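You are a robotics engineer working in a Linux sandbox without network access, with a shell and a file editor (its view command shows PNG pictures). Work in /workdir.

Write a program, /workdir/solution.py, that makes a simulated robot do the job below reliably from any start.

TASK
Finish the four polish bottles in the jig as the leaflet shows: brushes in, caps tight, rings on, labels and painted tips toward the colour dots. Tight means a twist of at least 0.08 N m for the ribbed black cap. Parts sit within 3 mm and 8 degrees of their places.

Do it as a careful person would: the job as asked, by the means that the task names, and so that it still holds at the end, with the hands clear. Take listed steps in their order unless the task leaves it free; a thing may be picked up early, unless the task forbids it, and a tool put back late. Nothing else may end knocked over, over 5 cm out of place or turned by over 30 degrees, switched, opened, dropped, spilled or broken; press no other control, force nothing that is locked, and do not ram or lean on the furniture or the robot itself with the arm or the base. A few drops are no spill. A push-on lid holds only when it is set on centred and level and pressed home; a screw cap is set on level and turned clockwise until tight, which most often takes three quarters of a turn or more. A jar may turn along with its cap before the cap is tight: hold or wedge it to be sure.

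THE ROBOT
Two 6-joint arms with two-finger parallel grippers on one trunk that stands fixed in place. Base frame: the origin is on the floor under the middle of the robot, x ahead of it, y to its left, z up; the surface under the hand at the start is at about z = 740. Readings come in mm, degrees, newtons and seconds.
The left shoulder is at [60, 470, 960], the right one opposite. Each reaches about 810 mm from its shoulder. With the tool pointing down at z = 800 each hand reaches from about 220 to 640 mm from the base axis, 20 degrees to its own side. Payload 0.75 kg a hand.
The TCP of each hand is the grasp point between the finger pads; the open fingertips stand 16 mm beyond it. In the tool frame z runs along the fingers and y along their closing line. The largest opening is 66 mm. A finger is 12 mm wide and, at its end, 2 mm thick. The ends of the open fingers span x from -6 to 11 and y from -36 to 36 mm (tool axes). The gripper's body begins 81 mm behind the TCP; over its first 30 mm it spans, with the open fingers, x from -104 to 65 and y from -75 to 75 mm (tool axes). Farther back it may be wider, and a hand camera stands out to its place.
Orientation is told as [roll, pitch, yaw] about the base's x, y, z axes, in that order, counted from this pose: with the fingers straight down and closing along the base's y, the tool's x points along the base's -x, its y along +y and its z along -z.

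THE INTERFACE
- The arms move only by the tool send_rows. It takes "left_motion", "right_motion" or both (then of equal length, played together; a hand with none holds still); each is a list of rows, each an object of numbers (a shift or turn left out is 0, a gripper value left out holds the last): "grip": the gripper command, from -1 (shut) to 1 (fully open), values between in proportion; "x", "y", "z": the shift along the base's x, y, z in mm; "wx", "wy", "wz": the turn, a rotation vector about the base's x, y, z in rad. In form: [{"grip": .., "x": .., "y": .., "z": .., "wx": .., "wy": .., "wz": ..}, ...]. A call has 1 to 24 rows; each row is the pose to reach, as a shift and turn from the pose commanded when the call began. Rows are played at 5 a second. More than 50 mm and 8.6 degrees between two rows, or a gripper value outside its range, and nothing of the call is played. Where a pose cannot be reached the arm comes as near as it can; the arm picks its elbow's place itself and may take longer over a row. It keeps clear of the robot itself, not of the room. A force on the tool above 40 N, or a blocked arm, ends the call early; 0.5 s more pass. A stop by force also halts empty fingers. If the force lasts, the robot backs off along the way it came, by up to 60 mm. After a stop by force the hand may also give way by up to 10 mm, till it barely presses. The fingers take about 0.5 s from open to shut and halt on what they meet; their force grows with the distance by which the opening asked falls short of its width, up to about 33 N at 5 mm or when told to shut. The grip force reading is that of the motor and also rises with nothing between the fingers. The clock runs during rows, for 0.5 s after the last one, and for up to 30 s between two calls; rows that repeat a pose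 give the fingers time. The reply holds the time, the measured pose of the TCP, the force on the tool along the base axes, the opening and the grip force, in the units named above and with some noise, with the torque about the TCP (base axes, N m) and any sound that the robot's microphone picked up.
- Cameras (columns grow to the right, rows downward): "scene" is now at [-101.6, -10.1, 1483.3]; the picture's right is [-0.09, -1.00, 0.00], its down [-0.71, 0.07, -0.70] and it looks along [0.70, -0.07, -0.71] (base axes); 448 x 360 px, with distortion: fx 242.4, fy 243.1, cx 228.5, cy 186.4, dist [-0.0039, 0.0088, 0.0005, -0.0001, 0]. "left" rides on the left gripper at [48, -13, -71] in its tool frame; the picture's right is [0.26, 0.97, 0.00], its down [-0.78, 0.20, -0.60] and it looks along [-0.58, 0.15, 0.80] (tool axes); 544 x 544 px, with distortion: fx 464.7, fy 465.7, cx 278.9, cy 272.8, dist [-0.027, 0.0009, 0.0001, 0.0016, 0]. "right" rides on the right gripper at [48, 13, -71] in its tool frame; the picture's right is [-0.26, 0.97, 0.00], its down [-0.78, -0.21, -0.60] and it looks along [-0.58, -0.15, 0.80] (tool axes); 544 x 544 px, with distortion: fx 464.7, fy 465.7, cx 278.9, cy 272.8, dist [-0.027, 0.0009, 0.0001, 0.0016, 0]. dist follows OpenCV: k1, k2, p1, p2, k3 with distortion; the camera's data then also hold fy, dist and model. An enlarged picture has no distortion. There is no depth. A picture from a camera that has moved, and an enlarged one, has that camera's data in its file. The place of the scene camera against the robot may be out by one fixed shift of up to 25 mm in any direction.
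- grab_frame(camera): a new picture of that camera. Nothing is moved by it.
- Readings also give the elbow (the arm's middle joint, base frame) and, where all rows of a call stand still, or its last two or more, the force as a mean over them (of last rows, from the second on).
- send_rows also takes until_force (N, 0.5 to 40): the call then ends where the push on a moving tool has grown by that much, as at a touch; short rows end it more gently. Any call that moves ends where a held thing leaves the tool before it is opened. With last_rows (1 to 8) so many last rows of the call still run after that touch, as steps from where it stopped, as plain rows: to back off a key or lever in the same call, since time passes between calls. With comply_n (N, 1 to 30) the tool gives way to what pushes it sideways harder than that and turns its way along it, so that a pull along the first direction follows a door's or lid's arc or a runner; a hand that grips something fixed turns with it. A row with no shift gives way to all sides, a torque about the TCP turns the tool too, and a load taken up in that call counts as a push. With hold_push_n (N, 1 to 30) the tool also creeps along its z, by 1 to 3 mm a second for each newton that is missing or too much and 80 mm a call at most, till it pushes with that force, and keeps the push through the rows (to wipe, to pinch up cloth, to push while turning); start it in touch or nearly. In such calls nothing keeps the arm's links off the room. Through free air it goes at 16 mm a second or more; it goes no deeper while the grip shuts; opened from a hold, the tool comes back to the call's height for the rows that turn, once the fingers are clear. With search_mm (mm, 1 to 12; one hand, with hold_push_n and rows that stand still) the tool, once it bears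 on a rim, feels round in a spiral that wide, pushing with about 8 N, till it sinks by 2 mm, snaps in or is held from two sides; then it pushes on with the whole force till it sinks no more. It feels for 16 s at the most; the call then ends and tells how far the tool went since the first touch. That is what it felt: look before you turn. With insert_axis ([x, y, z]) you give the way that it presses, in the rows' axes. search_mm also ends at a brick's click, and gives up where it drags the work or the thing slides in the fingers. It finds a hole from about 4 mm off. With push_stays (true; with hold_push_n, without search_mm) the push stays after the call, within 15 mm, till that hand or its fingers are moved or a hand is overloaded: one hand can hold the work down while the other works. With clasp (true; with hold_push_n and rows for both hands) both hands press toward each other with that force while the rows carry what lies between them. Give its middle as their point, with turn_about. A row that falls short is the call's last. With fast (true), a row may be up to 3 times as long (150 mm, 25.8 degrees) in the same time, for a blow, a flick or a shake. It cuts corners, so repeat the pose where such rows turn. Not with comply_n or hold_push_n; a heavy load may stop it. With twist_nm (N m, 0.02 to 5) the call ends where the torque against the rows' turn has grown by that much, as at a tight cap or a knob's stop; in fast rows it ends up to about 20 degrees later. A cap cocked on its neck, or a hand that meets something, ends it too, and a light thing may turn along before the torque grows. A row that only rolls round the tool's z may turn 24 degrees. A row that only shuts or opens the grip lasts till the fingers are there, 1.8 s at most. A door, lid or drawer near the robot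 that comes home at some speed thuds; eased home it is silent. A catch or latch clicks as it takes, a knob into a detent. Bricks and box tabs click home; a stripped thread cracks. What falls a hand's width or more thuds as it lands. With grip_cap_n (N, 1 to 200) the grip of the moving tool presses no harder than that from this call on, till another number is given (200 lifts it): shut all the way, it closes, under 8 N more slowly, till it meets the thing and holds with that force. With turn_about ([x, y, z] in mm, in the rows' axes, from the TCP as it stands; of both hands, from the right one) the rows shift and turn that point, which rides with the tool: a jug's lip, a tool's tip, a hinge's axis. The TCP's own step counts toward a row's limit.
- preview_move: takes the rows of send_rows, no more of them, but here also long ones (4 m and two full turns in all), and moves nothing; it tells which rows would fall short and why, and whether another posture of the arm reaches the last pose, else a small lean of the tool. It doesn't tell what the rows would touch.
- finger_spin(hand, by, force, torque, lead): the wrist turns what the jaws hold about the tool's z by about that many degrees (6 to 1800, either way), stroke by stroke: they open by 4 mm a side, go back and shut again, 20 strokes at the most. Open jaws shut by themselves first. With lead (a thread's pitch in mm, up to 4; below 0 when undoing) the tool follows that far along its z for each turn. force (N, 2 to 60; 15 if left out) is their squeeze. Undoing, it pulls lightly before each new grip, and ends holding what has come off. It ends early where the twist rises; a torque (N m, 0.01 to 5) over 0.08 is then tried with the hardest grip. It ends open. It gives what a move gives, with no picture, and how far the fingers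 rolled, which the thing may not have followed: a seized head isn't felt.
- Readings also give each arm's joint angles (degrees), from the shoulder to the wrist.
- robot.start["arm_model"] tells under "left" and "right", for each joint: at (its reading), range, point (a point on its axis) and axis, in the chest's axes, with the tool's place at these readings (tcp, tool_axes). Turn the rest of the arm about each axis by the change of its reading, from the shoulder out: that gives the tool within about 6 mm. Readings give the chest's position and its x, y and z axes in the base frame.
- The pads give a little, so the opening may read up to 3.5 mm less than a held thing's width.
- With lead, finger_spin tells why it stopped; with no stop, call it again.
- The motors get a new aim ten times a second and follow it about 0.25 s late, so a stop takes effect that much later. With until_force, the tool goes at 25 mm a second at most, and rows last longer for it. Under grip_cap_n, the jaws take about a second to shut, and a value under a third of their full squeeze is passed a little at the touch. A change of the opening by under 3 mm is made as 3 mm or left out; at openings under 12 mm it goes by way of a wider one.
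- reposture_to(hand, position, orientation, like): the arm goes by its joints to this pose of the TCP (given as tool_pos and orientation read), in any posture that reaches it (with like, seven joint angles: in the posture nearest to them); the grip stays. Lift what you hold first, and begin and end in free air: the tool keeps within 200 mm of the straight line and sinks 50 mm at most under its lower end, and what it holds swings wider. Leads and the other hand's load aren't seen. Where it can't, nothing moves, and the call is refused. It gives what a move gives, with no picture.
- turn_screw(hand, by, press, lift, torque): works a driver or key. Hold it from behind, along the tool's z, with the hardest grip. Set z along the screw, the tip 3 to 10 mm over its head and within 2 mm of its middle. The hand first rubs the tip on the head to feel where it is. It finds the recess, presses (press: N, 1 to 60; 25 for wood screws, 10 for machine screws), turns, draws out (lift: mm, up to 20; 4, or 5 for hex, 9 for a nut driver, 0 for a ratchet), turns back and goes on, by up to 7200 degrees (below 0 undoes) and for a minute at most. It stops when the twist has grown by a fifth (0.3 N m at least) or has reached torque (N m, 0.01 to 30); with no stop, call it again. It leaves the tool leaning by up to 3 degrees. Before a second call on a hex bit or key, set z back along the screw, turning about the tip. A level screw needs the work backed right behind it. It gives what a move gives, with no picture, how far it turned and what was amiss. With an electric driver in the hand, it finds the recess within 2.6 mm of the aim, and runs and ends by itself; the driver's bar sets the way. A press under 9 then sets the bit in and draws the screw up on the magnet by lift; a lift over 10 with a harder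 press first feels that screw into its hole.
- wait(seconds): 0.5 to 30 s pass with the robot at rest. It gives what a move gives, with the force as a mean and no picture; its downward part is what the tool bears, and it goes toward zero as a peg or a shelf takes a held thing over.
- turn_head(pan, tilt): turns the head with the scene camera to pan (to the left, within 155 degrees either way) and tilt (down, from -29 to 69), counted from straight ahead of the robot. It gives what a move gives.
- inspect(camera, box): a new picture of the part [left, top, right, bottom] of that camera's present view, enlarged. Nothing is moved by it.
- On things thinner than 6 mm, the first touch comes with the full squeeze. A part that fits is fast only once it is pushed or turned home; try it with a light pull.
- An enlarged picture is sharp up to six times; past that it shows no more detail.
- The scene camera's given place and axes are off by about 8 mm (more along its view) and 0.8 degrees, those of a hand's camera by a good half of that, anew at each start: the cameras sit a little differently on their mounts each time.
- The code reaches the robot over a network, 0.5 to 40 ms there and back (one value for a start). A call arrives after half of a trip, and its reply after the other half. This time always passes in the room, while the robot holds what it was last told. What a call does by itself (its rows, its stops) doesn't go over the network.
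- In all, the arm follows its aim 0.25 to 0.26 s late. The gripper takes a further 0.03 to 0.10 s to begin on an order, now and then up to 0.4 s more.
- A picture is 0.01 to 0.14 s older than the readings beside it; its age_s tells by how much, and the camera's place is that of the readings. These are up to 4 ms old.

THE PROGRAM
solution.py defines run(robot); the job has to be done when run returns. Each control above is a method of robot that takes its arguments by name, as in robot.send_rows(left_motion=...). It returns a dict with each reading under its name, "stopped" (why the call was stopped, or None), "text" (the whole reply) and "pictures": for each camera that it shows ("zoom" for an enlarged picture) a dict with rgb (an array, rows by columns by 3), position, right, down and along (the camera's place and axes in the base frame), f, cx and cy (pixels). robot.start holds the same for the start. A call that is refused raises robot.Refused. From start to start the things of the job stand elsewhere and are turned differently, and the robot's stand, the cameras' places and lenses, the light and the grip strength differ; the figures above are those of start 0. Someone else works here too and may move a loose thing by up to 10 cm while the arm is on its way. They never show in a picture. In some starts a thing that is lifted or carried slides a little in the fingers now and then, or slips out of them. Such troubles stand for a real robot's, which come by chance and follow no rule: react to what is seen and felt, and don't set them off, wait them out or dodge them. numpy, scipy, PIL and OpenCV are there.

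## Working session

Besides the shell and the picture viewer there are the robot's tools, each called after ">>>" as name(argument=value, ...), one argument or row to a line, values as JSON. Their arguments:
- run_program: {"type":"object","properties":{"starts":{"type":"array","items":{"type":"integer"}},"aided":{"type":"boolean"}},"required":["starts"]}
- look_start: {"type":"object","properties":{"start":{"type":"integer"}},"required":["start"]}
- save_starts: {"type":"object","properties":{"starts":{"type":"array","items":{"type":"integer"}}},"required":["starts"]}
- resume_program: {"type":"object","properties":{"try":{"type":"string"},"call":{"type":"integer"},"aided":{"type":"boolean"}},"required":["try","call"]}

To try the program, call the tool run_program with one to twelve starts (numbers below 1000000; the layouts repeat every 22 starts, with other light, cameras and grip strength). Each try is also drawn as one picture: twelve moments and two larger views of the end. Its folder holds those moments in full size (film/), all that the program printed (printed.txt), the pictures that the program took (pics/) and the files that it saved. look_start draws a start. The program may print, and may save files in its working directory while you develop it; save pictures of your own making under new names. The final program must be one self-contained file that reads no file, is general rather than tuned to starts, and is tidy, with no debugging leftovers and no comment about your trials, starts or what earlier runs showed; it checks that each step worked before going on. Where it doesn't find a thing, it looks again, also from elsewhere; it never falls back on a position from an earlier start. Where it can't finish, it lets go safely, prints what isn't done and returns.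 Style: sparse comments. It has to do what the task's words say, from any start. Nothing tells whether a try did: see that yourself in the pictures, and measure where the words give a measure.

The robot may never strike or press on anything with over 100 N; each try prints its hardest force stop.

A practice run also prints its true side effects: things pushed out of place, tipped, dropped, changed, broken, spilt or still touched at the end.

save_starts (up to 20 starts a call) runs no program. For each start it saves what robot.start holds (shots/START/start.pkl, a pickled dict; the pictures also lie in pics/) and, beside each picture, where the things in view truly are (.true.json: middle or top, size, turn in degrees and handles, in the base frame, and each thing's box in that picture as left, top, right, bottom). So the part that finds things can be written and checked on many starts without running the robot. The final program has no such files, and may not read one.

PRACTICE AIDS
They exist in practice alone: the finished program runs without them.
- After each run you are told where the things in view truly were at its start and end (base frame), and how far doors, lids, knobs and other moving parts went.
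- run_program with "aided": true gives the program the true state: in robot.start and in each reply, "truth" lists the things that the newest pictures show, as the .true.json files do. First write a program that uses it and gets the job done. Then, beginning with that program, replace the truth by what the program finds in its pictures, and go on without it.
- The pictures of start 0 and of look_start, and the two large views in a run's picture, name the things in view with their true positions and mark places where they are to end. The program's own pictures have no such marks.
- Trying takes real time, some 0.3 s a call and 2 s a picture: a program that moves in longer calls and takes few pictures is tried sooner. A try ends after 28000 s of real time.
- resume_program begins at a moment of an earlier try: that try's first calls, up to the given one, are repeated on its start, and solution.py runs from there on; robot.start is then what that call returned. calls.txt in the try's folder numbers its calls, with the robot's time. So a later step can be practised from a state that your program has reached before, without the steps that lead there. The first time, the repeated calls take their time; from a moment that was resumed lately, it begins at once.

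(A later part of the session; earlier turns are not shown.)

```bash
cd /workdir && cat src/50_bench.py; sed -n '/^def plane/,$p' src/45_grasps.py
```

```text
# -------------------------------------------------------- looking and moving

class Part(Body):
    """A thing to be placed. It is oriented once its label or its open end is known."""

    def __init__(self, shape, T):
        super().__init__(shape, T)
        self.kind, self.colour = shape.name, shape.tone
        self.located, self.oriented = False, self.kind in ("ring", "brush")
        self.slot, self.done, self.tries, self.grasped, self.views = None, False, 0, 0, []

    @property
    def racked(self):
        return self.kind == "brush" and self.slot is None and self.T[2, 2] > 0.9


AREA = Shape("area", [Solid(lathe((120, 0), (120, 10)))])


def shape_of(kind, slot):
    return {"bottle": bottle(COLOURS[slot]), "ring": ring(COLOURS[slot]), "cap": CAP, "brush": BRUSH}[kind]


class Bench:
    """The robot, what it knows of the things on the table, and how it gets about."""

    def __init__(self, robot):
        self.robot = robot
        self.head = Head(robot)
        self.arms = self.left, self.right = Arm(robot, "left"), Arm(robot, "right")
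        self.calibration = Calibration([self.head, *self.arms])
        self.jig, self.boards, self.parts, self.fixtures = None, [], [], [STAND]
        self.limits = np.array([(200, -450), (790, 540)], float)
        self.random, self.lost, self.trouble = np.random.default_rng(0), None, None
        self.disproved, self.doubted = [], []

    def supports(self):
        return self.boards + [self.jig] * (self.jig is not None)

    def things(self, *but):
        held = [arm.load for arm in self.arms]
        return [body for body in self.supports() + self.parts if body not in (*but, *held)]

    def obstacles(self, *but):
        return self.fixtures + self.things(*but)

    def nearer(self, at):
        return min(self.arms, key=lambda arm: norm(at - arm.shoulder))

    # ---- moving

    def riders(self, arm):
        """Points of the hand and its load."""
        load = [apply(arm.held, arm.load.shape.surface)] if arm.load else []
        return np.vstack([hand_points(arm.opening), *load])

    def travel(self, arm, q, hold):
        if not np.isfinite(q).all():
            raise Trouble("out of reach")
        groups = [self.obstacles()] + [[CLUTTER]] * (arm.load is None)
        if not arm.follow(arm.sweep(*route(arm, q, self.riders(arm), groups)), hold=hold):
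            raise Trouble(f"the {arm.name} arm was stopped: {arm.stopped}")

    def go(self, arm, q, hold=2):
        self.park(self.right if arm is self.left else self.left, 330)
        self.travel(arm, q, hold)

    def park(self, arm, unless_beyond=np.inf):
        T = pose((300, 450 * arm.side, 930), aim(-10 * arm.side))
        if arm.tool()[1, 3] * arm.side < unless_beyond and norm(arm.miss(T)) > 30:
            self.travel(arm, arm.joints(T), 0)

    def overlook(self, at, span):
        """A picture by the scene camera with the arms out of the way."""
        for arm in self.arms:
            self.park(arm)
        return self.head.look(np.array(at, float), span)

    def watch(self, arm, body, earlier=(), wanted=None, slant=42, distances=(170, 220, 280)):
        """Looks at a thing from a new side, if possible from one of the wanted directions."""
        q, poses, eyes = (np.concatenate(column) for column in
                          zip(*[viewpoints(arm, body.at, distance) for distance in distances]))
        toward = unit(eyes - body.at)
        cost = np.abs(angle(toward, Z) - slant) / 25 + norm(eyes - body.at) / 200 + norm(q - arm.q) / 250
        cost += ramp(q[:, 2], 36, 24) + 0.3 * self.random.random(len(cost))
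        for view in earlier:
            cost += 2 * ramp(angle(toward, view.eye - body.at), 55, 10)
        if wanted is not None:
            cost += 3 * ramp((toward @ wanted.T).max(1), 0.6, 0.2)
        order = np.argsort(cost)[:600]
        order = order[room(poses[order], hand_points(66), self.obstacles() + [CLUTTER], 15) > 12][:60]
        if not len(order):
            raise Trouble(f"no view of the {body.shape.name}")
        points = apply(body.T, body.shape.surface[::7])
        best = min(order, key=lambda i: cost[i] + 4 * hidden(eyes[i], points, self.things(body)).mean())
        if arm.opening < 60:
            arm.set_opening(66, 1)
        self.go(arm, q[best])
        return arm.look(body.at, body.shape.radius + 35)

    def scan(self, at):
        return self.watch(self.nearer(at), Body(AREA, pose(at)), distances=(300,))

    # ---- landmarks

    def find_jig(self, near=None):
        """Looks for the jig with the scene camera and, failing that, with the hands' cameras."""
        places = [near] * (near is not None) + [(520, 40), (350, 0), (520, 200), (520, -150)]
        last = self.jig.T if self.jig else None
        filled = [part.slot for part in self.parts if part.kind == "bottle" and part.slot is not None]
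        for count, at in enumerate(places + [(260, 0), (260, -150), (260, 150), (420, 0)] * bool(self.jig)):
            at = np.r_[at, JIG_TOP]
            view = self.overlook(at, 190) if count < len(places) else self.scan(at)
            for T in [spot_jig(view)] + [last, spot_jig(view, filled=filled)] * bool(filled):
                if T is not None:
                    self.jig = self.jig or Body(JIG, T)
                    self.put_jig(T)
                    self.calibration.mark(self.jig)
                    if self.sight_jig(self.head.look(self.jig.at, 165) if count < len(places) else view, learn=True):
                        return
            if last is not None:
                self.put_jig(last)
        raise Trouble("the jig is not in sight")

    def put_jig(self, T):
        self.jig.T = flat(*T[:2, 3], JIG_TOP, heading(T[:3, 0]))
        for part in self.parts:
            if part.slot is not None:
                part.T = self.jig.T @ part.seat

    def sight_jig(self, view, hiding=(), learn=False):
        """The fit of the jig in a picture, or None. It goes into the calibration or else into the jig's pose."""
        cov = view.camera.doubt(view.q, self.jig.at) + spread(6, 6, 1.5, 0.1, 0.1, 2)
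        others = self.things(self.jig) + list(hiding)
        fit = max((Fit([view], JIG, self.jig.T, cov, others, reach, start) for start, reach in
                   ((spot_jig(view, self.jig.T, cov), 2.5), (None, 6), (None, 14))), key=lambda fit: fit.score)
        if fit.score < (0.6 if fit.count >= 40 else 0.75) or fit.count < 20:
            return None
        if learn:
            self.calibration.add(view, fit, self.jig)
        self.put_jig(self.jig.T if learn else fit.T)
        return fit

    def sight_fingers(self, arm):
        """Finds how the camera sits on the hand from where the fingers show."""
        def worth(fit):
            points, normals, _ = outline(view, fit.shape, fit.T)
            return fit.score - sample(view.tone("black"), (view.project(points) + 5 * normals)[None]).mean()

        arm.set_opening(50)
        view = arm.look()
        shape, tool = view.screens.pop().shape, arm.tool()
        fits = [Fit([view], shape, tool, spread(6, 6, 6, 0.5, 0.5, 0.5), (), 3.5, tool @ pose(d))
                for d in grid(*[range(-12, 13, 6)] * 3)]
        fit = max((fit for fit in fits if fit.score > 0.85), key=worth, default=None)
        if fit and fit.score > 0.92:
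            self.calibration.add(view, fit)
            arm.sighted = True
        arm.set_opening(66, 1)

    def calibrate(self, arm, count):
        """Looks at the jig, each time from where the arm's pose is least certain."""
        if arm.opening < 60:
            arm.set_opening(66, 1)
        for _ in range(2 * count + 1):
            options = []
            for along, distance in ((-50, 170), (50, 170), (0, 240)):
                at = apply(self.jig.T, (along, 0, 0))
                q, poses, eyes = viewpoints(arm, at, distance)
                across = np.abs(poses[:, :3, 1] @ self.jig.T[:3, 0])
                keep = np.flatnonzero((across < 0.75) & (eyes[:, 2] > at[2] + 0.55 * distance))
                keep = self.random.permutation(keep)[:60]
                keep = keep[room(poses[keep], hand_points(66), self.obstacles() + [CLUTTER]) > 28]
                options += [(np.linalg.slogdet(arm.doubt(q[i], at))[1] - norm(q[i] - arm.q) / 150, q[i]) for i in keep]
            if not options:
                break
            self.go(arm, max(options, key=lambda option: option[0])[1])
            if not arm.sighted:
                self.sight_fingers(arm)
            count -= bool(self.sight_jig(arm.look(), learn=True))
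            if count <= 0 and arm.sighted:
                break
        if count > 0:
            raise Trouble(f"the {arm.name} hand gets no good view of the jig")

    def find_board(self, shape, side):
        last = next((board for board in self.boards if board.shape is shape), None)
        if last:
            fit = Fit([self.overlook(last.at, 160)], shape, last.T, spread(4, 4, 2, 0.3, 0.3, 1), [self.jig], 3)
            if fit.score > 0.45 and norm(gap(fit.T, last.T)) < 8:
                return last
        for at, span in (((580, 290 * side), 200), ((520, 250 * side), 260), ((640, 330 * side), 260)):
            fit = spot_board(self.overlook((*at, TABLE), span), shape, [self.jig], last)
            if fit:
                view = self.head.look(fit.T[:3, 3], 160)
                fit = Fit([view], shape, fit.T, spread(8, 8, 4, 0.5, 0.5, 2), [self.jig], 5)
                board = Body(shape, flat(*fit.T[:2, 3], TABLE + 8, heading(fit.T[:3, 0])))
                self.calibration.mark(board)
                self.calibration.add(view, fit, board)
                return board
        if not last:
            raise Trouble("a board is not in sight")
        return last

    def find_boards(self):
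        """Finds the two boards and, from them, the leaflet behind, the other job to the right and the wall."""
        self.boards = [self.find_board(BOTTLE_BOARD, 1), self.find_board(BRUSH_BOARD, -1)]
        rack = self.boards[1]
        self.parts = [part for part in self.parts if not part.racked]
        self.parts += [Part(BRUSH, pose(at)) for at in racked_brushes(self.head.look(rack.at, 160), rack.T)]
        if len(self.fixtures) == 1:
            (back, left), right = self.boards[0].at[:2] + (164, 30), rack.at[1] - 205
            leaflet = np.vstack([grid((x, 950), (-700, left), [z]) for x, z in ((back, TABLE), (back + 130, 1000))])
            self.fixtures += [Body(Shape("fixture", [Solid(leaflet)]), np.eye(4)),
                              fixture((200, 800), (-700, right - 15), (700, 830)),
                              fixture((-200, 950), (left + 285, 900), (700, 1400))]
            self.limits = np.array([(120, right), (back + 40, left + 260)])

    def sight_boards(self, view):
        """Corrects the boards, and the loose things around them, by the edges in a close picture."""
        for board in self.boards:
            fit = max((Fit([view], board.shape, board.T, spread(5, 5, 1, 0.2, 0.2, 1), self.things(board), reach)
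                       for reach in (4, 10)), key=lambda fit: fit.score)
            if fit.score > 0.6 and fit.count >= 14:
                change = flat(*fit.T[:2, 3], board.at[2], heading(fit.T[:3, 0])) @ inv(board.T)
                near = [part for part in self.parts if part.slot is None and norm(part.at - board.at) < 200]
                for body in near + [board]:
                    body.T = change @ body.T

    # ---- parts

    def seek(self, view, shape, most):
        """Adds things of that shape where the picture has patches of its tone that nothing known accounts for."""
        tried, found = [], []
        thick = int(10 * view.scale(view.on_level(view.size / 2, TABLE))) if shape is CAP else 1
        tone, least, largest, span = ("black", 12, 130, 0) if shape is BRUSH else (shape.tone, 110, 5000, 24)
        for _ in range(most):
            known = [apply(body.T, solid.points) for body in self.parts for solid in body.shape.solids
                     if tone in (solid.tone, "black")]
            known += [apply(self.jig.T, mark.points) for mark in JIG.marks[1:]]
            uv, area = view.blobs(tone, 12, known, thick)
            places = view.on_level(uv, TABLE + 18)
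            size = area / view.scale(places) ** 2
            inside = np.all((places[:, :2] > self.limits[0]) & (places[:, :2] < self.limits[1]), 1)
            for place in places[inside & (size > least) & (size < largest)]:
                if all(norm(place - other) > 4 for other, _ in tried):
                    tried.append((place, detect([view], shape, place, span, self.things(), self.supports())))
            fits = [fit for _, fit in tried if fit and fit.score > 0.5 and fit.count > 25
                    and all(norm(fit.T[:3, 3] - part.at) > 15 for part in self.parts + self.disproved
                            if (part.kind, part.colour) == (shape.name, shape.tone))]
            if not fits:
                break
            found.append(Part(shape, max(fits, key=lambda fit: fit.score).T))
            self.parts.append(found[-1])
        return found

    def missing(self, kind=None):
        """Shapes of the things not yet found, with their numbers."""
        wanted = [(shape_of(kind, slot), 1) for kind in ("bottle", "ring") for slot in range(4)]
        wanted += [(CAP, 4), (BRUSH, 4)]
        counts = [(shape, count - sum((part.kind, part.colour) == (shape.name, shape.tone) for part in self.parts))
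                  for shape, count in wanted]
        return [(shape, count) for shape, count in counts if count > 0 and kind in (None, shape.name)]

    def survey(self, kind=None):
        """Looks over the table till all the things, or those of one kind, are found."""
        self.find_boards()
        left, right = (board.at[:2] for board in self.boards)
        tiles = [left, right - (40, 20), (560, 30), (340, -230), (340, 270), (320, 20), (660, -260), (600, 430)]
        for at in [self.lost] * (self.lost is not None) + tiles:
            wanted = self.missing(kind)
            view = wanted and self.overlook((*at, TABLE + 15), 165)
            for shape, count in wanted:
                self.seek(view, shape, count)
        for board, kinds in zip(self.boards, (("bottle", "ring"), ("cap",))):
            wanted = [(shape, count) for shape, count in self.missing(kind) if shape.name in kinds]
            view = wanted and self.scan(board.at)
            for shape, count in wanted:
                self.seek(view, shape, count)

    def search(self, kind):
        """Looks for things of one kind with the hands' cameras, first around the place where one was lost."""
        places = grid((230, 370, 510, 650), range(-350, 491, 140), [TABLE + 10])
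        if self.lost is not None:
            places = np.vstack([np.r_[self.lost, TABLE + 10], places[np.argsort(norm(places[:, :2] - self.lost))]])
        wanted = self.missing(kind)
        for at in places:
            view = self.scan(at)
            if any([self.seek(view, shape, count) for shape, count in wanted]):
                return

    def reconsider(self, kind):
        """Looks once more, also at the places where a close look has found nothing."""
        self.disproved = []
        self.survey(kind)

    def locate(self, part):
        """Measures a loose part from two or more sides, till its label or its open end is known."""
        arm, shape, views = self.nearer(part.at), part.shape, []
        others, signs, fit = self.things(part), np.zeros(4), None
        for _ in range(4):
            wanted = None
            if not part.oriented and fit:
                wanted = (np.array([-quarter(part.T, k)[:3, 1] for k in range(4) if signs[k] > -0.5])
                          if part.kind == "bottle" else np.outer((-1, 1), part.T[:3, 2]))
                if len(views) >= 2 and wanted[:, 2].max() < -0.5:
                    break
            views.insert(0, self.watch(arm, part, views, wanted))
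            self.sight_boards(views[0])
            span = 8 if fit else 16
            fit = (detect_racked(views, part.at, span, self.boards[1]) if part.racked
                   else detect(views, shape, part.at, span, others, self.supports(), [part.T]))
            if not fit or fit.score < 0.4:
                fit = None
                if len(views) >= 2:
                    break
                continue
            if part.racked:
                step = fit.T[:3, 3] - part.at
                for body in [self.boards[1]] + [other for other in self.parts if other.racked]:
                    body.T = shifted(body.T, step * (1, 1, 0))
            part.T, part.oriented = fit.T, part.kind in ("ring", "brush")
            signs = self.orient(part, views, fit.poses)
            if len(views) >= 2 and part.oriented and fit.score > 0.6:
                break
        if not fit or fit.score < 0.5:
            self.parts.remove(part)
            self.disproved.append(part)
            self.lost = part.at[:2]
            raise Trouble(f"the {part.kind} is not where it was seen")
        part.located, part.views = True, views

    def orient(self, part, views, poses):
        """Turns the part's frame to where the pictures show the label or the open end."""
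        others = self.things(part)
        if part.kind == "cap":
            signs = sum(bore_signs(view, T, others) for view, T in zip(views, poses))
            part.oriented = abs(signs[0] - signs[1]) > 0.6
            part.T = turned_over(part.T) if signs[1] > signs[0] + 0.1 else part.T
        elif part.kind == "bottle":
            signs = sum(label_signs(view, T, part.colour, others) for view, T in zip(views, poses))
            best, second = np.sort(signs)[:-3:-1]
            part.oriented = best - second > 0.6 and best > -0.3
            if part.oriented:
                part.T = quarter(part.T, signs.argmax())
        else:
            return None
        return signs
def plane(states, points):
    """Points of the jig for states of x, y and yaw in radians."""
    c, s = np.cos(states[..., None, 2]), np.sin(states[..., None, 2])
    x, y = points[..., 0], points[..., 1]
    return np.stack([c * x - s * y, s * x + c * y], -1) + states[..., None, :2]


def state_of(T):
    return np.r_[T[:2, 3], np.radians(heading(T[:3, 0]))]


def remoteness(states):
    """By how many millimetres the jig misses a place where the arms can work upright over all its pockets."""
    pockets = plane(states, POCKETS)
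    reach = norm(pockets[..., None, :] - SHOULDERS)
    return (np.maximum(reach.min(-1).max(-1) - 555, 0) + np.maximum(reach.max((-1, -2)) - 645, 0)
            + np.maximum(305 - pockets[..., 0].min(-1), 0))


def dragged(states, pins, ends, spin_radius, steps=10):
    """The states through which the jig slides while a pin in it is drawn straight to a point."""
    track = []
    for left in range(steps, 0, -1):
        arm = plane(states, pins[:, None])[:, 0] - states[:, :2]
        step = (ends - states[:, :2] - arm) / left
        shift = ((spin_radius ** 2 * step + arm * np.sum(arm * step, 1, keepdims=True))
                 / (spin_radius ** 2 + np.sum(arm ** 2, 1, keepdims=True)))
        states = states + np.c_[shift, (arm[:, 0] * shift[:, 1] - arm[:, 1] * shift[:, 0]) / spin_radius ** 2]
        track.append(states)
    return np.array(track)


def plan_pull(T, slots, bodies):
    """The first of the pulls that bring the jig near: the arm's number, the pocket and where it is drawn to."""
    taken = np.ones((300, 400), np.uint8)
    for body in bodies:
        for solid in body.shape.solids:
            stamp(taken, (apply(body.T, solid.points)[:, 1::-1] + (600, 0)) / 3, 0)
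    free = cv2.distanceTransform(taken, cv2.DIST_L2, 3) * 3

    def clearance(states):
        cells = np.int32((plane(states, JIG_RIM) + (0, 600)) / 3 + 0.5)
        return free[np.clip(cells[..., 0], 0, 299), np.clip(cells[..., 1], 0, 399)].min(-1)

    steps = np.vstack([circle(length, 0, 24) for length in (30, 55, 85, 120, 160, 200)])[:, :2]
    states, spent, firsts, best = state_of(T)[None], np.zeros(1), None, (np.inf, None)
    for _ in range(4):
        parent, slot, step = np.int32(grid(range(len(states)), slots, range(len(steps)))).T
        starts = plane(states[parent], POCKETS[slot, None])[:, 0]
        ends = starts + steps[step]
        reach = np.maximum(*(norm(points[:, None] - SHOULDERS) for points in (starts, ends)))
        keep = (reach.min(1) < 650) & (starts[:, 0] > 222) & (ends[:, 0] > 250) & (ends[:, 0] < 580)
        parent, slot, step, ends, reach = (column[keep] for column in (parent, slot, step, ends, reach))
        tracks = np.array([dragged(states[parent], POCKETS[slot], ends, radius) for radius in (80, 110)])
        squeeze = np.maximum(np.minimum(clearance(states)[parent], 18) - clearance(tracks), 0).mean(1).max(0)
        spent = (spent[parent] + 12 + 0.04 * norm(steps[step]) + 12 * squeeze + 0.3 * np.maximum(reach.min(1) - 600, 0)
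                 + 40 * np.abs(tracks[0, -1, :, 2] - tracks[1, -1, :, 2]))
        firsts = np.c_[reach.argmin(1), slot, ends] if firsts is None else firsts[parent]
        states = tracks[:, -1].mean(0)
        total = spent + 1.5 * remoteness(states)
        _, distinct = np.unique(np.round(states[np.argsort(total)] / (35, 35, 0.3)), axis=0, return_index=True)
        beam = np.argsort(total)[np.sort(distinct)[:30]]
        if not len(beam):
            break
        best = min(best, (total[beam[0]], firsts[beam[0]]), key=lambda option: option[0])
        states, spent, firsts = states[beam], spent[beam], firsts[beam]
    if best[1] is None:
        raise Trouble("the jig is out of reach")
    return int(best[1][0]), int(best[1][1]), best[1][2:]
```

```bash
cd /workdir && cat src/10_shapes.py src/30_arm.py
```

```text
# ------------------------------------------------------------------ shapes

def circle(r, z, n=32, centre=(0, 0)):
    a = np.arange(n) * 2 * np.pi / n
    return np.stack([centre[0] + r * np.cos(a), centre[1] + r * np.sin(a), np.full(n, float(z))], 1)


def lathe(*profile):
    return np.vstack([circle(r, z) for r, z in profile])


def block(xs, ys, zs, rounding=0.0):
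    if not rounding:
        return grid(xs, ys, zs)
    lats = np.radians([0, 30, 60, 90])
    ball = np.vstack([circle(np.cos(a), np.sin(a), 16)[:5] for a in lats])
    sides = grid(*[(-1, 1)] * 3)
    cores = grid(xs, ys, zs) - rounding * sides
    return np.unique(np.round(cores[:, None] + rounding * ball * sides[:, None], 3).reshape(-1, 3), axis=0)


def skin(xs, ys, zs, step):
    points = grid(*[np.linspace(a, b, int((b - a) / step) + 2) for a, b in (xs, ys, zs)])
    return points[np.any((points == points.min(0)) | (points == points.max(0)), 1)]


FACETS = unit(np.vstack([circle(1, 0, 16), circle(1, 1, 8), circle(1, -1, 8), Z, -Z]))


class Solid:
    """A convex piece: its corner points, its bounding planes and its tone. A rooted one has no underside."""

    def __init__(self, points, tone=None, traced=True, rooted=False):
        self.points, self.tone, self.traced = np.asarray(points, float), tone, traced
        own = ConvexHull(self.points).equations[:, :3] if len(points) <= 16 else np.zeros((0, 3))
        self.normals = np.unique(np.round(np.vstack([own, FACETS]), 4), axis=0)
        self.normals = self.normals[(self.normals[:, 2] > -0.1) | (not rooted)]
        self.extent = (self.points @ self.normals.T).max(0)
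        self.centre = (self.points.min(0) + self.points.max(0)) / 2
        self.radius = norm(self.points - self.centre).max()

    def distance(self, points):
        return (points @ self.normals.T - self.extent).max(-1)

    def surface(self, step=5.0):
        """Points spread over its faces."""
        middle = self.points.mean(0)
        rays = skin(*zip(self.points.min(0), self.points.max(0)), step) - middle
        slope = np.maximum(rays @ self.normals.T, 1e-9)
        return middle + rays * ((self.extent - middle @ self.normals.T) / slope).min(1)[:, None]

    def entry(self, origin, rays, grow=0.0):
        """How far along each ray it enters the solid; infinite if it misses."""
        slope = rays @ self.normals.T
        at = (self.extent + grow - origin @ self.normals.T) / np.where(np.abs(slope) < 1e-9, 1e-9, slope)
        enter = np.where(slope < 0, at, 0).max(-1)
        return np.where(enter < np.where(slope >= 0, at, np.inf).min(-1), enter, np.inf)


class Mark:
    """A closed line on a face, with the tone to its left; a bore's rim shows only through its window."""

    def __init__(self, points, facing=Z, tone=None, step=2.0, window=None):
        points = np.asarray(points, float)
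        sides = np.roll(points, -1, 0) - points
        counts = np.maximum(1, np.round(norm(sides) / step)).astype(int)
        self.points = np.vstack([p + s * ((np.arange(n) + 0.5) / n)[:, None]
                                 for p, s, n in zip(points, sides, counts)])
        self.along = np.repeat(unit(sides), counts, 0)
        self.facing, self.tone, self.window = np.asarray(facing, float), tone, window


class Shape:
    """Solids and marks, with the attitudes in which the thing may be found."""

    def __init__(self, name, solids, marks=(), step=1.5, attitudes=()):
        self.name, self.solids, self.marks, self.step = name, solids, list(marks), step
        self.attitudes, self.tone = attitudes, solids[0].tone
        self.points = np.vstack([s.points for s in solids])
        self.radius = norm(self.points).max()
        self.surface = np.vstack([solid.surface() for solid in solids]) if len(attitudes) else self.points


class Body:
    """A shape with its pose and the covariance of that pose."""

    def __init__(self, shape, T, cov=None):
        self.shape, self.T = shape, T
        self.cov = spread(5, 5, 5, 5, 5, 5) if cov is None else cov

    @property
    def at(self):
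        return self.T[:3, 3]


def square(x, y, a, b, z):
    return [(x - a, y - b, z), (x + a, y - b, z), (x + a, y + b, z), (x - a, y + b, z)]


JIG_TOP = TABLE + 25
POCKET_DEPTH = 16.0
POCKETS = np.array([((i - 1.5) * 72, 3, 0) for i in range(4)])
BOTTLE_SEATS = POCKETS + Z * (24 - POCKET_DEPTH)
SEATS = {"bottle": 0.0, "brush": 11.4, "cap": 38.0, "ring": 17.0}
DOTS = POCKETS + (-18, -26, 0)
JIG = Shape("jig", [Solid(block((-150, 150), (-33, 33), (-25, 0)), traced=False, rooted=True)],
            [Mark(square(0, 0, 150, 33, 0), step=5)]
            + [Mark(square(x, y, 14.85, 14.85, 0), step=3.3) for x, y, _ in POCKETS]
            + [Mark(circle(6.9, 0, 20, dot), tone=colour) for dot, colour in zip(DOTS, COLOURS)])


def attitudes(*groups):
    return np.array([turn(Z * azimuth) @ turn(Y * tilt) @ turn(Z * spin)
                     for tilts, azimuths, spins in groups for tilt, azimuth, spin in grid(tilts, azimuths, spins)])


def around(step, end=360):
    return np.arange(0, end, step)


BOTTLE_ATTITUDES = attitudes(([0], around(10, 90), [0]), ([90], around(12), [0]),
                             ([22, 48, 70], around(20), [0, 30, 60]))
RING_ATTITUDES = attitudes(([0, 180], around(15), [0]), ([25], around(60), around(20)),
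                           ([90], around(20), [16, 164]))
LABEL = np.array([(-10, -14.2, -6.6), (10, -14.2, -6.6), (10, -14.2, 7.4), (-10, -14.2, 7.4)])


def bottle(colour, labelled=False):
    """The label is on its -y face."""
    solids = [Solid(block((-14, 14), (-14, 14), (-24, 12), 3), colour), Solid(lathe((6.2, 12.5), (6.2, 24)), "white")]
    marks = [Mark(circle(4.2, 24, 16))] + [Mark(LABEL, -Y, "white")] * labelled
    return Shape("bottle", solids, marks, attitudes=BOTTLE_ATTITUDES)


def ring(colour):
    """The painted tip points along -y."""
    edge = ((5.4, -14), (6.3, -16.5), (6.8, -20), (6.5, -29), (5.1, -32.4), (2.7, -35.2), (0.6, -36.6), (0, -14))
    nail = [(side * x, y, 5.4 - 3.4 * (x / 6.8) ** 2) for x, y in edge for side in (-1, 1)]
    marks = [Mark(circle(10.9, z)[::-1], tone=colour, window=(10.9, -z)) for z in (-5, 5)]
    return Shape("ring", [Solid(lathe((14, -5), (14, 5)), colour), Solid(nail, colour)], marks,
                 attitudes=RING_ATTITUDES)


CAP = Shape("cap", [Solid(lathe((9.9, -18), (9.9, 15.4), (8.9, 18)), "black")],
            [Mark(circle(8.9, 18, 16)), Mark(circle(6.6, -18, 16)[::-1], -Z, "black")],
            attitudes=attitudes(([0], [0], [0]), ([90], around(10, 180), [0]), ([68], around(20), [0])))
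BRUSH = Shape("brush", [Solid(lathe((4.5, 14.1), (4.5, 25), (3.75, 26)), "white"),
                        Solid(lathe((6, 12.6), (6, 14.1)), "white"),
                        Solid(lathe((3.7, 12.6), (3.7, 9.6), (1.5, 5.6)), "white"),
                        Solid(lathe((1.5, 5.6), (1.5, -14.4)), "white"),
                        Solid(lathe((1.5, -14.4), (2.4, -22.7), (1.5, -26)), "black")],
              step=1.0, attitudes=attitudes(([85], around(8), [0])))
BRISTLES = Z * -20.5
BOTTLE_BOARD = Shape("board", [Solid(block((-135, 135), (-75, 75), (-8, 0), 1), "wood", rooted=True)], step=6)
BRUSH_BOARD = Shape("board", [Solid(block((-135, 135), (-70, 70), (-8, 0), 1), "wood", rooted=True),
                              Solid(block((-125, 125), (21, 51), (0, 42)), "wood", traced=False)],
                    [Mark(square(0, 36, 125, 15, 42), step=6)], step=6)
RACK_HOLES = np.array([(x, 36, 29.4) for x in (-99, -33, 33, 99)])


def finger(side, opening):
    h = opening / 2
    corners = np.vstack([grid((-1.6, 8.4), (h, h + 1.8), (16,)), grid((-28.6, 28), (h + 7.5,), (-60,)),
                         grid((-25, 23.6), (h + 35.3,), (-60,))])
    return corners * (1, side, 1)


def fingers(opening):
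    return Shape("fingers", [Solid(finger(side, opening), "black") for side in (-1, 1)])


HAND_BODY = np.vstack([skin((-30, 30), (-78, 78), (-105, -78), 24), skin((40, 68), (-27, 27), (-100, -70), 24),
                       skin((-115, -30), (-27, 27), (-145, -100), 30), circle(42, -150, 8), circle(42, -210, 8),
                       grid(range(-108, -40, 13), range(-24, 25, 12), [-90])])


def finger_points(opening):
    points = []
    for side in (-1, 1):
        tip, root = finger(side, opening).reshape(2, 2, 2, 3)
        root = root.swapaxes(0, 1)
        for z in (16, 11, 6, 0, -7, -15, -24, -35, -48, -60):
            back, front = tip + (root - tip) * (16 - z) / 76
            points += [back + (front - back) * k for k in np.linspace(0, 1, 4)]
    return np.vstack(points)


# ------------------------------------------------------- cameras and arms

def picture_pose(picture):
    axes = np.array([picture[name] for name in ("right", "down", "along")], float).T
    return pose(picture["position"], Rotation.from_matrix(axes).as_matrix())


class Camera:
    """Subclasses tell where it is, given the errors found so far."""

    def __init__(self, robot, name, sigmas):
        self.robot, self.name, self.sigmas = robot, name, np.array(sigmas, float)
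        self.errors, self.cov = np.zeros(len(sigmas)), np.diag(self.sigmas ** 2)
        self.lens = robot.start["pictures"][name]
        self.size = np.array(self.lens["rgb"].shape[1::-1])
        self.balance, self.q = white_balance(self.lens["rgb"]), None

    def screens(self):
        return []

    def pixel(self, point):
        p = apply(inv(self.place(self.q)), point)
        return self.lens["f"] * p[..., :2] / np.maximum(p[..., 2:], 1) + (self.lens["cx"], self.lens["cy"])

    def look(self, at=None, span=None):
        """The whole view, or the part of it that shows a ball of that radius."""
        corner, size = np.zeros(2), self.size
        if at is not None:
            depth = max(apply(inv(self.place(self.q)), at)[2], 1)
            size = self.size * np.clip(2 * span * self.lens["f"] / depth / self.size.min(), 1 / 6, 1)
            corner = np.clip(self.pixel(at) - size / 2, 0, self.size - size)
        box = [int(v) for v in np.round(np.r_[corner, corner + size])]
        picture = self.robot.inspect(camera=self.name, box=box)["pictures"]["zoom"]
        view = View(picture["rgb"] * self.balance, picture["f"], (picture["cx"], picture["cy"]),
                    self.place(self.q), self.screens(), self.slop)
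        view.camera, view.q = self, self.q
        return view

    def doubt(self, q, about):
        """Covariance of the pose that a thing at that place seems to have."""
        J = self.jacobian(q, about)
        return J @ self.cov @ J.T + self.jitter(q, about)

    def jitter(self, q, about):
        J = np.hstack([slides(np.eye(3)), screws(np.eye(3), self.place(q)[:3, 3], about)])
        return J @ spread(0.4, 0.4, 0.4, *[self.wobble] * 3) @ J.T


class Head(Camera):
    wobble, slop = 0.02, 4.0

    def __init__(self, robot):
        super().__init__(robot, "scene", [15, 15, 15, 0.8, 0.8, 0.8])
        self.given = picture_pose(self.lens)

    def place(self, q):
        return moved(self.given, self.errors)

    def jacobian(self, q, about):
        return np.hstack([slides(np.eye(3)), screws(np.eye(3), self.place(q)[:3, 3], about)])


PAD = np.array([3.4, 0.0, 12.0])
LENS = np.array([48.05, 0.0, -70.95])
FRICTION = np.array([0.27, 0.68, 0.42, 0.12, 0.15, 0.27])
RUN_UP = np.array([0.4, 1.2, 0.6, 1.0, 1.2, 0.8])
GIVE = np.array([0.0, 0.16, 0.15, 0.75, 0.35, 0.0])


def sag(q):
    """How far the command has to lead each joint to bear the arm's weight."""
    T, places, axes = chain(q)
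    links = ((1, 0.8, places[2] / 2), (2, 0.7, (places[2] + places[3]) / 2),
             (5, 0.9, places[3] + 90 * T[:3, 2] - 5 * T[:3, 0]))
    lean = np.cross(Z, axes)
    return GIVE * 9.81e-3 * sum(mass * np.sum((centre - places) * lean, 1) * (np.arange(6) <= last)
                                for last, mass, centre in links)


class Arm(Camera):
    """Its errors: six joint offsets, a shift of the shoulder, a step of the camera on its mount."""
    wobble, slop = 0.15, 1.5

    def __init__(self, robot, name):
        super().__init__(robot, name, [1.5, 1.5, 1.5, 3, 3, 3, 6, 6, 4, 4, 4, 4, 0.5, 0.5, 0.5])
        self.side = 1 if name == "left" else -1
        self.shoulder = np.array([60.0, 470.0 * self.side, 960.0])
        self.read(robot.start)
        self.slack, self.grip, self.sighted = np.zeros(6), 1.0, False
        self.load = self.held = None
        self.order, self.spindle = self.lead(self.q), 0 * Z
        axes = self.nominal(self.q)[:3, :3].T @ picture_pose(self.lens)[:3, :3]
        self.given = pose(LENS - Y * 12.72 * self.side, axes)

    def read(self, reply):
        R = Rotation.from_euler("xyz", reply[self.name + "_orientation"], degrees=True).as_matrix() @ DOWN
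        q = joints_for(pose(np.array(reply[self.name + "_tool_pos"]) - self.shoulder, R))
        told = np.array(reply[self.name + "_joint angles"])[[0, 1, 3, 4, 5, 6]]
        told = told * ((-1, 1, 1, -1, 1, -1) if self.side > 0 else 1)
        self.q = q if np.all(np.abs(q - told) < 1.5) else told
        self.opening = reply[self.name + "_opening"]
        self.force, self.twist = reply[self.name + "_contact_force"], reply[self.name + "_moment"][2]
        self.stopped = reply.get("stopped")

    def nominal(self, q):
        return shifted(chain(q)[0], self.shoulder)

    def lead(self, q):
        return self.nominal(q + sag(q) + FRICTION * self.slack)

    def tool(self, q=None):
        return shifted(self.nominal((self.q if q is None else q) + self.errors[:6]), self.errors[6:9])

    def joints(self, T):
        """NaN where out of reach, or where the elbow would swing out to the side, toward the wall."""
        q = joints_for(shifted(T, -self.shoulder - self.errors[6:9])) - self.errors[:6]
        swing, lean = np.radians(q[..., :1]), np.radians(q[..., 1:2])
        outward = self.side * np.sin(swing) * (UPPER_ARM[0] * np.cos(lean) + UPPER_ARM[2] * np.sin(lean))
        return np.where(outward < 55, q, np.nan)

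    def mount(self):
        return moved(self.given, self.errors[9:])

    def place(self, q):
        return self.tool(q) @ self.mount()

    def jacobian(self, q, about):
        T, places, axes = chain(q + self.errors[:6])
        return np.hstack([screws(axes, places + self.shoulder + self.errors[6:9], about), slides(np.eye(3)),
                          slides(T[:3, :3].T), screws(T[:3, :3].T, self.place(q)[:3, 3], about)])

    def screens(self):
        return [Body(fingers(self.opening), self.tool())]

    def dropped(self):
        return self.load is not None and self.opening < 3

    def play(self, orders, grips=None, **options):
        """Sends commanded poses, split up as far as the limits on rows ask."""
        rows, last = [], self.order
        for i, order in enumerate(orders):
            step = gap(order, last)
            count = int(max(norm(step[:3]) / 48, norm(step[3:]) / 8.3)) + 1
            rows += [(moved(last, step * k / count), self.grip if grips is None else grips[i])
                     for k in range(1, count + 1)]
            last = order
        for first in range(0, len(rows), 24):
            batch = rows[first:first + 24]
            steps = [gap(order, self.order) * np.r_[1, 1, 1, [np.pi / 180] * 3] for order, _ in batch]
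            motion = [dict(zip(("x", "y", "z", "wx", "wy", "wz", "grip"), map(float, (*step, grip))))
                      for step, (_, grip) in zip(steps, batch)]
            try:
                self.read(self.robot.send_rows(**{self.name + "_motion": motion}, **options))
            except self.robot.Refused as refusal:
                raise Trouble(f"a move was refused: {refusal}")
            self.order, self.grip = batch[-1]
            if self.stopped:
                self.slack = np.zeros(6)
                self.order, self.spindle = self.lead(self.q), 0.1 * Z
                return False
        return True

    def anchor(self):
        """Reckons the commanded pose anew after a free move; the spindle averages what these tell of its z axis."""
        order = self.lead(self.q)
        self.order, self.spindle = order, 0.95 * order[:3, :3].T @ self.order[:3, :3] @ self.spindle + Z

    def follow(self, path, free=True, hold=1, **options):
        """Runs through joint angles, leading each joint by its friction and its sag."""
        orders, last = [], self.q
        for q in path:
            slack = np.where(np.abs(q - last) > 0.02, np.sign(q - last), self.slack)
            reverses, self.slack = any(slack[:3] != self.slack[:3]), slack
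            orders += [self.lead(last)] * (reverses and not orders) + [self.lead(q)]
            last = q
        done = self.play(orders + orders[-1:] * hold, **options)
        if self.dropped():
            raise Trouble(f"the {self.load.kind} has slipped out")
        if free and done:
            self.anchor()
        return done

    def line(self, T, pace=8.0, **options):
        """Moves the tool straight to a pose, by that many millimetres a row."""
        start = self.tool()
        step = gap(T, start)
        shares = np.linspace(0, 1, int(max(norm(step[:3]) / pace, norm(step[3:]) / 5)) + 2)[1:]
        path = self.joints(np.array([moved(start, step * share) for share in shares]))
        path = path[np.isfinite(path).all(1)]
        if len(path) < 0.6 * len(shares):
            raise Trouble("out of reach")
        return self.follow(path, **options)

    def miss(self, T, point=PAD):
        return gap(T, self.tool(), apply(self.tool(), point))

    def push(self):
        """By how many millimetres the command lies lower than the last free move has needed."""
        return self.lead(self.q)[2, 3] - self.order[2, 3]

    def nudge(self, step, point=PAD, rows=1):
        about = apply(self.order, point)
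        return self.play([moved(self.order, step * (k + 1) / rows, about) for k in range(rows)])

    def roll(self, by, pace=8.0, sink=0.0, **options):
        """Turns the last joint alone; clockwise from above for a hand that points down."""
        step = np.r_[-Z * sink, self.order[:3, :3] @ unit(self.spindle) * by]
        count = int(abs(by) / pace + 0.99)
        return self.play([moved(self.order, step * (k + 1) / count) for k in range(count)], **options)

    def settle(self, T, point=PAD, onward=-Z, within=0.6, tries=5):
        """Runs up to a pose, each joint from the side on which it will go on, till friction leaves little miss."""
        trend = self.joints(shifted(T, onward * 15)) - self.joints(T)
        self.slack, mark = np.where(trend < -0.05, -1.0, 1.0), T
        for count in range(tries):
            q = self.joints(mark)
            if not np.isfinite(q).all():
                raise Trouble("out of reach")
            lags = [RUN_UP + 2 * FRICTION] * 2 + [RUN_UP * k for k in (0.6, 0.3, 0, 0)]
            if not self.play([self.lead(q - self.slack * lag) for lag in lags]):
                raise Trouble("the hand met something")
            miss = self.miss(T, point)
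            if norm(np.cross(miss[:3], onward)) < within * (1 + 0.15 * count) and norm(miss[:3]) < 2.5:
                break
            mark = moved(mark, miss * (0.6, 0.6, 0.6, 0.3, 0.3, 0.3), apply(mark, point))
        self.anchor()

    def sweep(self, *corners, pace=40.0):
        """Joint angles along a path through the corners, easing in and out."""
        corners = np.array([self.q, *corners])
        lengths = np.max(np.abs(np.diff(corners, axis=0)) * (10, 10, 7, 5, 5, 5), 1) + 1e-6
        run = np.r_[0, np.cumsum(lengths)]
        count = int(run[-1] / pace + 2)
        pace_of = np.minimum(1, np.minimum(np.arange(count) + 1, count - np.arange(count) - 0.6) / 2.5)
        at = np.cumsum(pace_of) / pace_of.sum() * run[-1]
        return np.stack([np.interp(at, run, corners[:, j]) for j in range(6)], 1)

    def set_opening(self, opening, hold=3, **options):
        self.play([self.order] * (1 + hold), [np.clip(opening / 33 - 1, -1, 1)] * (1 + hold), **options)


class Calibration:
    """Finds the errors of arms and cameras from pictures of the fingers and of flat things."""

    def __init__(self, cameras):
        self.cameras, self.sightings, self.places, self.marks = cameras, [], [], {}

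    def mark(self, body):
        """From now on the body counts as a landmark that lies at a new place."""
        self.marks[body] = len(self.places)
        self.places.append(body.T)

    def add(self, view, fit, body=None):
        """Takes in a fit of a landmark or, with none given, of the fingers."""
        rough = 0.8 if fit.shape.name == "board" else 0.15
        cov = np.linalg.inv(fit.info + np.eye(6) * 1e-4) + spread(rough, rough, rough, 0.1, 0.1, 0.1)
        seen = inv(view.T) @ fit.T
        self.sightings.append((view.camera, view.q, seen, cov, self.marks.get(body)))
        self.solve()
        view.renew()
        fit.T = view.T @ seen
        if body:
            body.T = self.places[self.marks[body]]

    def solve(self):
        ends = np.cumsum([0] + [len(camera.errors) for camera in self.cameras])
        spans = {camera: slice(a, b) for camera, a, b in zip(self.cameras, ends, ends[1:])}
        sigmas = np.concatenate([camera.sigmas for camera in self.cameras] + [[1e3] * 3] * len(self.places))
        level = np.eye(6)[:, [0, 1, 5]]
        for _ in range(3):
            H = np.diag(sigmas ** -2.0)
            g = H @ np.concatenate([camera.errors for camera in self.cameras] + [np.zeros(3)] * len(self.places))
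            for camera, q, seen, cov, index in self.sightings:
                seen = camera.place(q) @ seen
                about = seen[:3, 3]
                J = np.zeros((6, len(sigmas)))
                J[:, spans[camera]] = camera.jacobian(q, about)
                if index is None:
                    J[:, spans[camera]][:, :9] = 0
                    miss = -gap(camera.tool(q), seen)
                else:
                    J[:, ends[-1] + 3 * index:][:, :3] = -level
                    miss, cov = -gap(self.places[index], seen), cov + camera.jitter(q, about)
                W = np.linalg.inv(cov)
                W /= np.sqrt(1 + miss @ W @ miss / 12)
                H += J.T @ W @ J
                g += J.T @ W @ miss
            step = -np.linalg.solve(H, g)
            for camera, span in spans.items():
                camera.errors, camera.cov = camera.errors + step[span], np.linalg.inv(H[span, span])
            self.places = [moved(T, level @ d) for T, d in zip(self.places, step[ends[-1]:].reshape(-1, 3))]
```

```bash
cd /workdir && sed -n '/kinematics\|^DOWN/,$p' src/00_base.py; cat src/40_space.py; sed -n '1,/^def resting/p' src/45_grasps.py; sed -n '/^class Move/,/^def plane/p' src/45_grasps.py | tail -12
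```

```text
# -------------------------------------------------------------- kinematics

DOWN = np.diag([-1.0, 1.0, -1.0])
UPPER_ARM = np.array([59.55, 0.0, 300.0])
FOREARM, HAND = 300.0, 199.7
JOINT_LOW = np.array([-170, -35, 24, -100, 14, -166.0])
JOINT_HIGH = np.array([170, 67, 170, 100, 119, 166.0])


def chain(q):
    """Tool pose, joint places and joint axes, counted from the shoulder."""
    R1 = turn(Z * q[0])
    R2 = R1 @ turn(Y * q[1])
    R3 = R2 @ turn(Y * q[2])
    R4 = R3 @ turn(Z * q[3])
    R5 = R4 @ turn(Y * q[4])
    R6 = R5 @ turn(Z * q[5])
    elbow = R2 @ UPPER_ARM
    wrist = elbow + FOREARM * R3[:, 2]
    places = np.array([0 * Z, 0 * Z, elbow, wrist, wrist, wrist])
    axes = np.array([Z, R1[:, 1], R1[:, 1], R3[:, 2], R4[:, 1], R5[:, 2]])
    return pose(wrist + HAND * R6[:, 2], R6), places, axes


def joints_for(T):
    """Joint angles for one or many tool poses; NaN where out of reach."""
    R = T[..., :3, :3]
    w = T[..., :3, 3] - HAND * R[..., 2]
    a = norm(UPPER_ARM)
    c = (norm(w) ** 2 - a * a - FOREARM ** 2) / (2 * a * FOREARM)
    bend = np.arccos(np.where(np.abs(c) <= 1, c, np.nan))
    crank = np.arctan2(UPPER_ARM[0], UPPER_ARM[2])
    q0 = np.arctan2(w[..., 1], w[..., 0])
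    q1 = (np.arctan2(norm(w[..., :2]), w[..., 2]) - crank
          - np.arctan2(FOREARM * np.sin(bend), a + FOREARM * np.cos(bend)))
    q2 = bend + crank
    c0, s0, c1, s1 = np.cos(q0), np.sin(q0), np.cos(q1 + q2), np.sin(q1 + q2)
    M = np.stack([np.stack([c0 * c1, s0 * c1, -s1], -1), np.stack([-s0, c0, 0 * c0], -1),
                  np.stack([c0 * s1, s0 * s1, c1], -1)], -2) @ R
    return np.degrees(np.stack([q0, q1, q2, np.arctan2(M[..., 1, 2], M[..., 0, 2]),
                                np.arccos(np.clip(M[..., 2, 2], -1, 1)),
                                np.arctan2(M[..., 2, 1], -M[..., 2, 0])], -1))


def within_limits(q):
    return np.all((q >= JOINT_LOW) & (q <= JOINT_HIGH), -1)


def aim(azimuth, tilt=0.0, roll=0.0):
    """Tool axes that lean from straight down toward an azimuth."""
    return turn(Z * azimuth) @ turn(-Y * tilt) @ DOWN @ turn(Z * roll)


# ---------------------------------------------------------------- free space

def fixture(*spans):
    return Body(Shape("fixture", [Solid(block(*spans))]), np.eye(4))


STAND = fixture((-200, 188), (-700, 700), (700, 838))
CLUTTER = fixture((200, 800), (-500, 520), (700, 802))


def distances(points, bodies, far=30.0, floor=TABLE):
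    """How far each point is from the table and the bodies, counted up to a limit."""
    cloud = points.reshape(-1, 3)
    d = np.minimum(cloud[:, 2] - floor, far)
    x, y, z = np.ascontiguousarray(cloud.T)
    for body in bodies:
        for solid in body.shape.solids:
            corners = apply(body.T, solid.points)
            low, high = corners.min(0) - far, corners.max(0) + far
            near = np.flatnonzero((z < high[2]) & (x > low[0]) & (x < high[0]) & (y > low[1]) & (y < high[1]))
            if len(near):
                d[near] = np.minimum(d[near], solid.distance(apply(inv(body.T), cloud[near])))
    return d.reshape(points.shape[:-1])


def carried(poses, points):
    return points @ np.swapaxes(poses[..., :3, :3], -1, -2) + poses[..., None, :3, 3]


def room(poses, points, bodies, far=30.0):
    """For each tool pose, the least distance of the points that ride on it."""
    return np.concatenate([distances(carried(poses[i:i + 200], points), bodies, far).min(-1)
                           for i in range(0, len(poses), 200)] + [[]])


def poses_from(places, axes):
    T = np.zeros(np.broadcast_shapes(places.shape[:-1], axes.shape[:-2]) + (4, 4))
    T[..., :3, :3], T[..., :3, 3], T[..., 3, 3] = axes, places, 1
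    return T


def raised(arm, q, height, bend=0.0):
    """Joint angles with the tool that much higher, drawn in as far as the reach and the elbow's least bend ask."""
    T = arm.tool(q)
    inward = -unit((T[:3, 3] - HAND * T[:3, 2] - arm.shoulder) * (1, 1, 0))
    for pull in (0, 4, 10, 20, 40):
        up = arm.joints(shifted(T, Z * height + inward * pull))
        if within_limits(up) and up[2] > min(bend, q[2] - 1):
            return up
    return q - np.degrees(height / 550) * np.eye(6)[1]


def route(arm, goal, points, groups, margin=22.0):
    """Corners of a low path to the joint angles that keeps clear of each group of bodies."""
    def rooms(poses):
        return np.array([room(poses, points, bodies) for bodies in groups])

    start, end = rooms(np.array([arm.tool(), arm.tool(goal)])).T[..., None] - 2
    heights = sorted(itertools.product((0, 25, 55, 90, 140), repeat=2), key=lambda h: max(h) + sum(h))
    best = (-np.inf, None)
    for first, second in heights:
        corners = np.array([arm.q, raised(arm, arm.q, first, 31), raised(arm, goal, second, 31), goal])
        legs = [np.linspace(a, b, int(np.abs(b - a).max() / 2) + 2) for a, b in zip(corners, corners[1:])]
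        poses = np.array([arm.tool(q) for q in np.vstack(legs)])
        run = np.r_[0, np.cumsum(norm(np.diff(carried(poses, circle(36, 16, 4)), axis=0)).max(1))]
        wanted = np.minimum(np.minimum(start + 0.25 * run, end + 0.25 * (run[-1] - run)), margin)
        upright = np.r_[np.ones(len(legs[0])), np.zeros(len(legs[1])), np.ones(len(legs[2]))] > 0
        wanted[:, upright] = np.minimum(np.minimum(start, end), 6)
        spare = np.min(rooms(poses) - wanted)
        if spare >= 0:
            return corners[1:]
        best = max(best, (spare, corners[1:]), key=lambda option: option[0])
    if best[0] < -12:
        raise Trouble("no clear path")
    return best[1]


POSTURES = np.array([aim(azimuth, tilt, roll) for tilt in (0, 12, 24, 36, 48, 58)
                     for azimuth in range(0, 360, 20 if tilt else 360) for roll in range(-180, 180, 20)])


def viewpoints(arm, at, distance):
    """Joint angles, tool poses and camera places from which a point shows between the fingers."""
    mount = arm.mount()
    sight = mount[:3, :3] @ unit(np.array([0, -0.12, 1]))
    eyes = at - distance * POSTURES @ sight
    poses = poses_from(eyes - POSTURES @ mount[:3, 3], POSTURES)
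    q = arm.joints(poses)
    keep = within_limits(q) & (np.abs(q[:, 3]) < 70) & (eyes[:, 2] > at[2] + 0.35 * distance)
    return q[keep], poses[keep], eyes[keep]


# ------------------------------------------------------------------ grasps

TILTS = np.arange(-135, 136, 9)
HOVER = 50.0
STAND_OFF = pose(Z * -45)


def pinches(shape, closings, width, holds):
    """Tool poses in the thing's frame for each closing line and each (contact, depth, cost)."""
    axes = np.array([turn(y * tilt) @ np.stack([np.cross(y, z), y, z], 1)
                     for y in closings for z in [X if abs(y[2]) > 0.5 else -Z]
                     for tilt in (around(9) if abs(y[2]) > 0.5 else TILTS)])
    found = []
    for contact, depth, cost in holds:
        tools = poses_from(np.array(contact) - axes @ (PAD[0], 0, depth), axes)
        points = carried(tools, finger_points(width + 1.5))
        clear = np.min([solid.distance(points).min(1) for solid in shape.solids], 0) > 0
        found.append((tools[clear], np.full(clear.sum(), width), np.full(clear.sum(), float(cost))))
    return found


@functools.cache
def grasps(kind):
    """Tool poses in the part's frame, the widths that they hold and how much they are to be avoided."""
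    def level(*azimuths):
        return [turn(Z * azimuth) @ X for azimuth in azimuths]

    if kind == "bottle":
        shape = bottle(None)
        found = (pinches(shape, level(*around(90)), 28.0, [(Z * 3, 9.5, 0), (Z * -3, 8, 0.2), (Z * 5, 12, 0.6)])
                 + pinches(shape, level(*around(15)), 12.4, [(Z * 18.5, 12, 2.0)])
                 + pinches(shape, (Z, -Z), 48.0, [(Z * 0, 9, 1.0)]))
    elif kind == "cap":
        found = (pinches(CAP, level(*around(15)), 19.8, [(Z * 5, 7, 0), (Z * 2, 11, 0.3)])
                 + pinches(CAP, (Z, -Z), 36.0, [(Z * 0, 10, 1.0)]))
        for tools, _, costs in found:
            costs += 1.5 * (angle(tools[:, :3, :3] @ (LENS - PAD), Z) < 10)  # seen end on, its tilt would not show
    elif kind == "ring":
        found = []
        for azimuth in range(-48, 49, 12):
            skew = abs(azimuth) / 70
            holds = [(Z * 0, 12.7, skew), (Z * 1.5, 13, skew + 0.5), (Z * 2.5, 14, skew + 1.2)]
            found += pinches(ring(None), level(azimuth, azimuth + 180), 28.0, holds)
        found += pinches(ring(None), (Y, -Y), 50.6, [((0, -11.3, 4), 10.5, 5.0)])
    else:
        found = pinches(BRUSH, level(*around(15)), 9.0, [(Z * 20.5, 11.5, 0), (Z * 21.5, 13, 0.4), (Z * 21, 14.5, 1.5)])
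        for tools, _, costs in found:
            costs += 3.5 * (tools[:, 2, 0] > 0.2)  # the head would hide the stem from the hand's camera
    return tuple(np.concatenate(column) for column in zip(*found))


def hand_points(opening):
    return np.vstack([finger_points(opening), HAND_BODY])


def hull(points):
    return points[ConvexHull(points).vertices]


def hemmed(tools, costs, bodies):
    """The costs of tool poses, raised where the back of the hand comes near something."""
    ok = np.isfinite(costs)
    spare = room(tools[ok], HAND_BODY[::3], bodies, 20)
    costs[ok] += np.where(spare < 6, np.inf, 2 * ramp(spare, 20, 6))
    return costs


def strain(arm, tools, rise=25.0):
    """How awkward tool poses are; infinite if they, or those somewhat above, are out of reach."""
    q, above = arm.joints(tools), arm.joints(shifted(tools, Z * np.array(rise)[..., None]))
    spare = np.minimum(q - JOINT_LOW, JOINT_HIGH - q)
    tilt = angle(tools[..., :3, 2], -Z)
    cost = (ramp(spare, 15, 0).sum(-1) + 2 * ramp(above[..., 2], 38, 24) + (tilt / 50) ** 2
            + ramp(tools[..., 2, 0], 0, -0.7) + np.abs(q[..., 5]) / 400 + np.abs(q[..., 3]) / 90)
    ok = within_limits(q) & within_limits(above) & (tilt < 75)
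    ok[ok] = (tools[ok][:, 2, :3] @ hull(hand_points(20)).T).min(1) + tools[ok][:, 2, 3] > TABLE + 1
    return np.where(ok, cost, np.inf)


def blindness(arm, tools):
    """How badly the hand's camera looks down on what the fingers hold."""
    slant = angle(tools[..., :3, :3] @ (arm.mount()[:3, 3] - PAD), Z)
    return np.where(slant > 62, np.inf, 2 * ramp(slant, 42, 62))


def crowding(tool, width, bodies, back):
    """The best opening for coming to a pose from that far back, and how tight it is; infinite if it hits."""
    best = (np.inf, None)
    poses = np.array([tool] + [shifted(tool, Z * 5 + back * share) for share in (0, 0.3, 0.6, 1)])
    for extra in (16, 8):
        opening = min(width + extra, 66)
        d = distances(carried(poses, hand_points(opening)), bodies, 12)
        if d.min() > 0.5:
            fine = len(finger_points(opening))
            cost = 1.5 * ramp(d[1:, :fine].min(), 5.5, 0) + 2 * ramp(d[:, fine:].min(), 12, 0) + 0.8 * (extra < 10)
            best = min(best, (cost, opening), key=lambda option: option[0])
            if cost < 0.8:
                break
    return best


def resting(part, spot, R):
            if cost < (best.cost if best else np.inf):
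                best = Move(arm, reach, tools[i], widths[i], opening, targets[k], final[k], cost)
    return best


# ------------------------------------------------------- drawing the jig near

SHOULDERS = np.array([(60, 470), (60, -470)])
JIG_RIM = np.vstack([grid(np.linspace(-150, 150, 9), (-33, 33)), grid((-150, 150), (0,))])


def plane(states, points):
```

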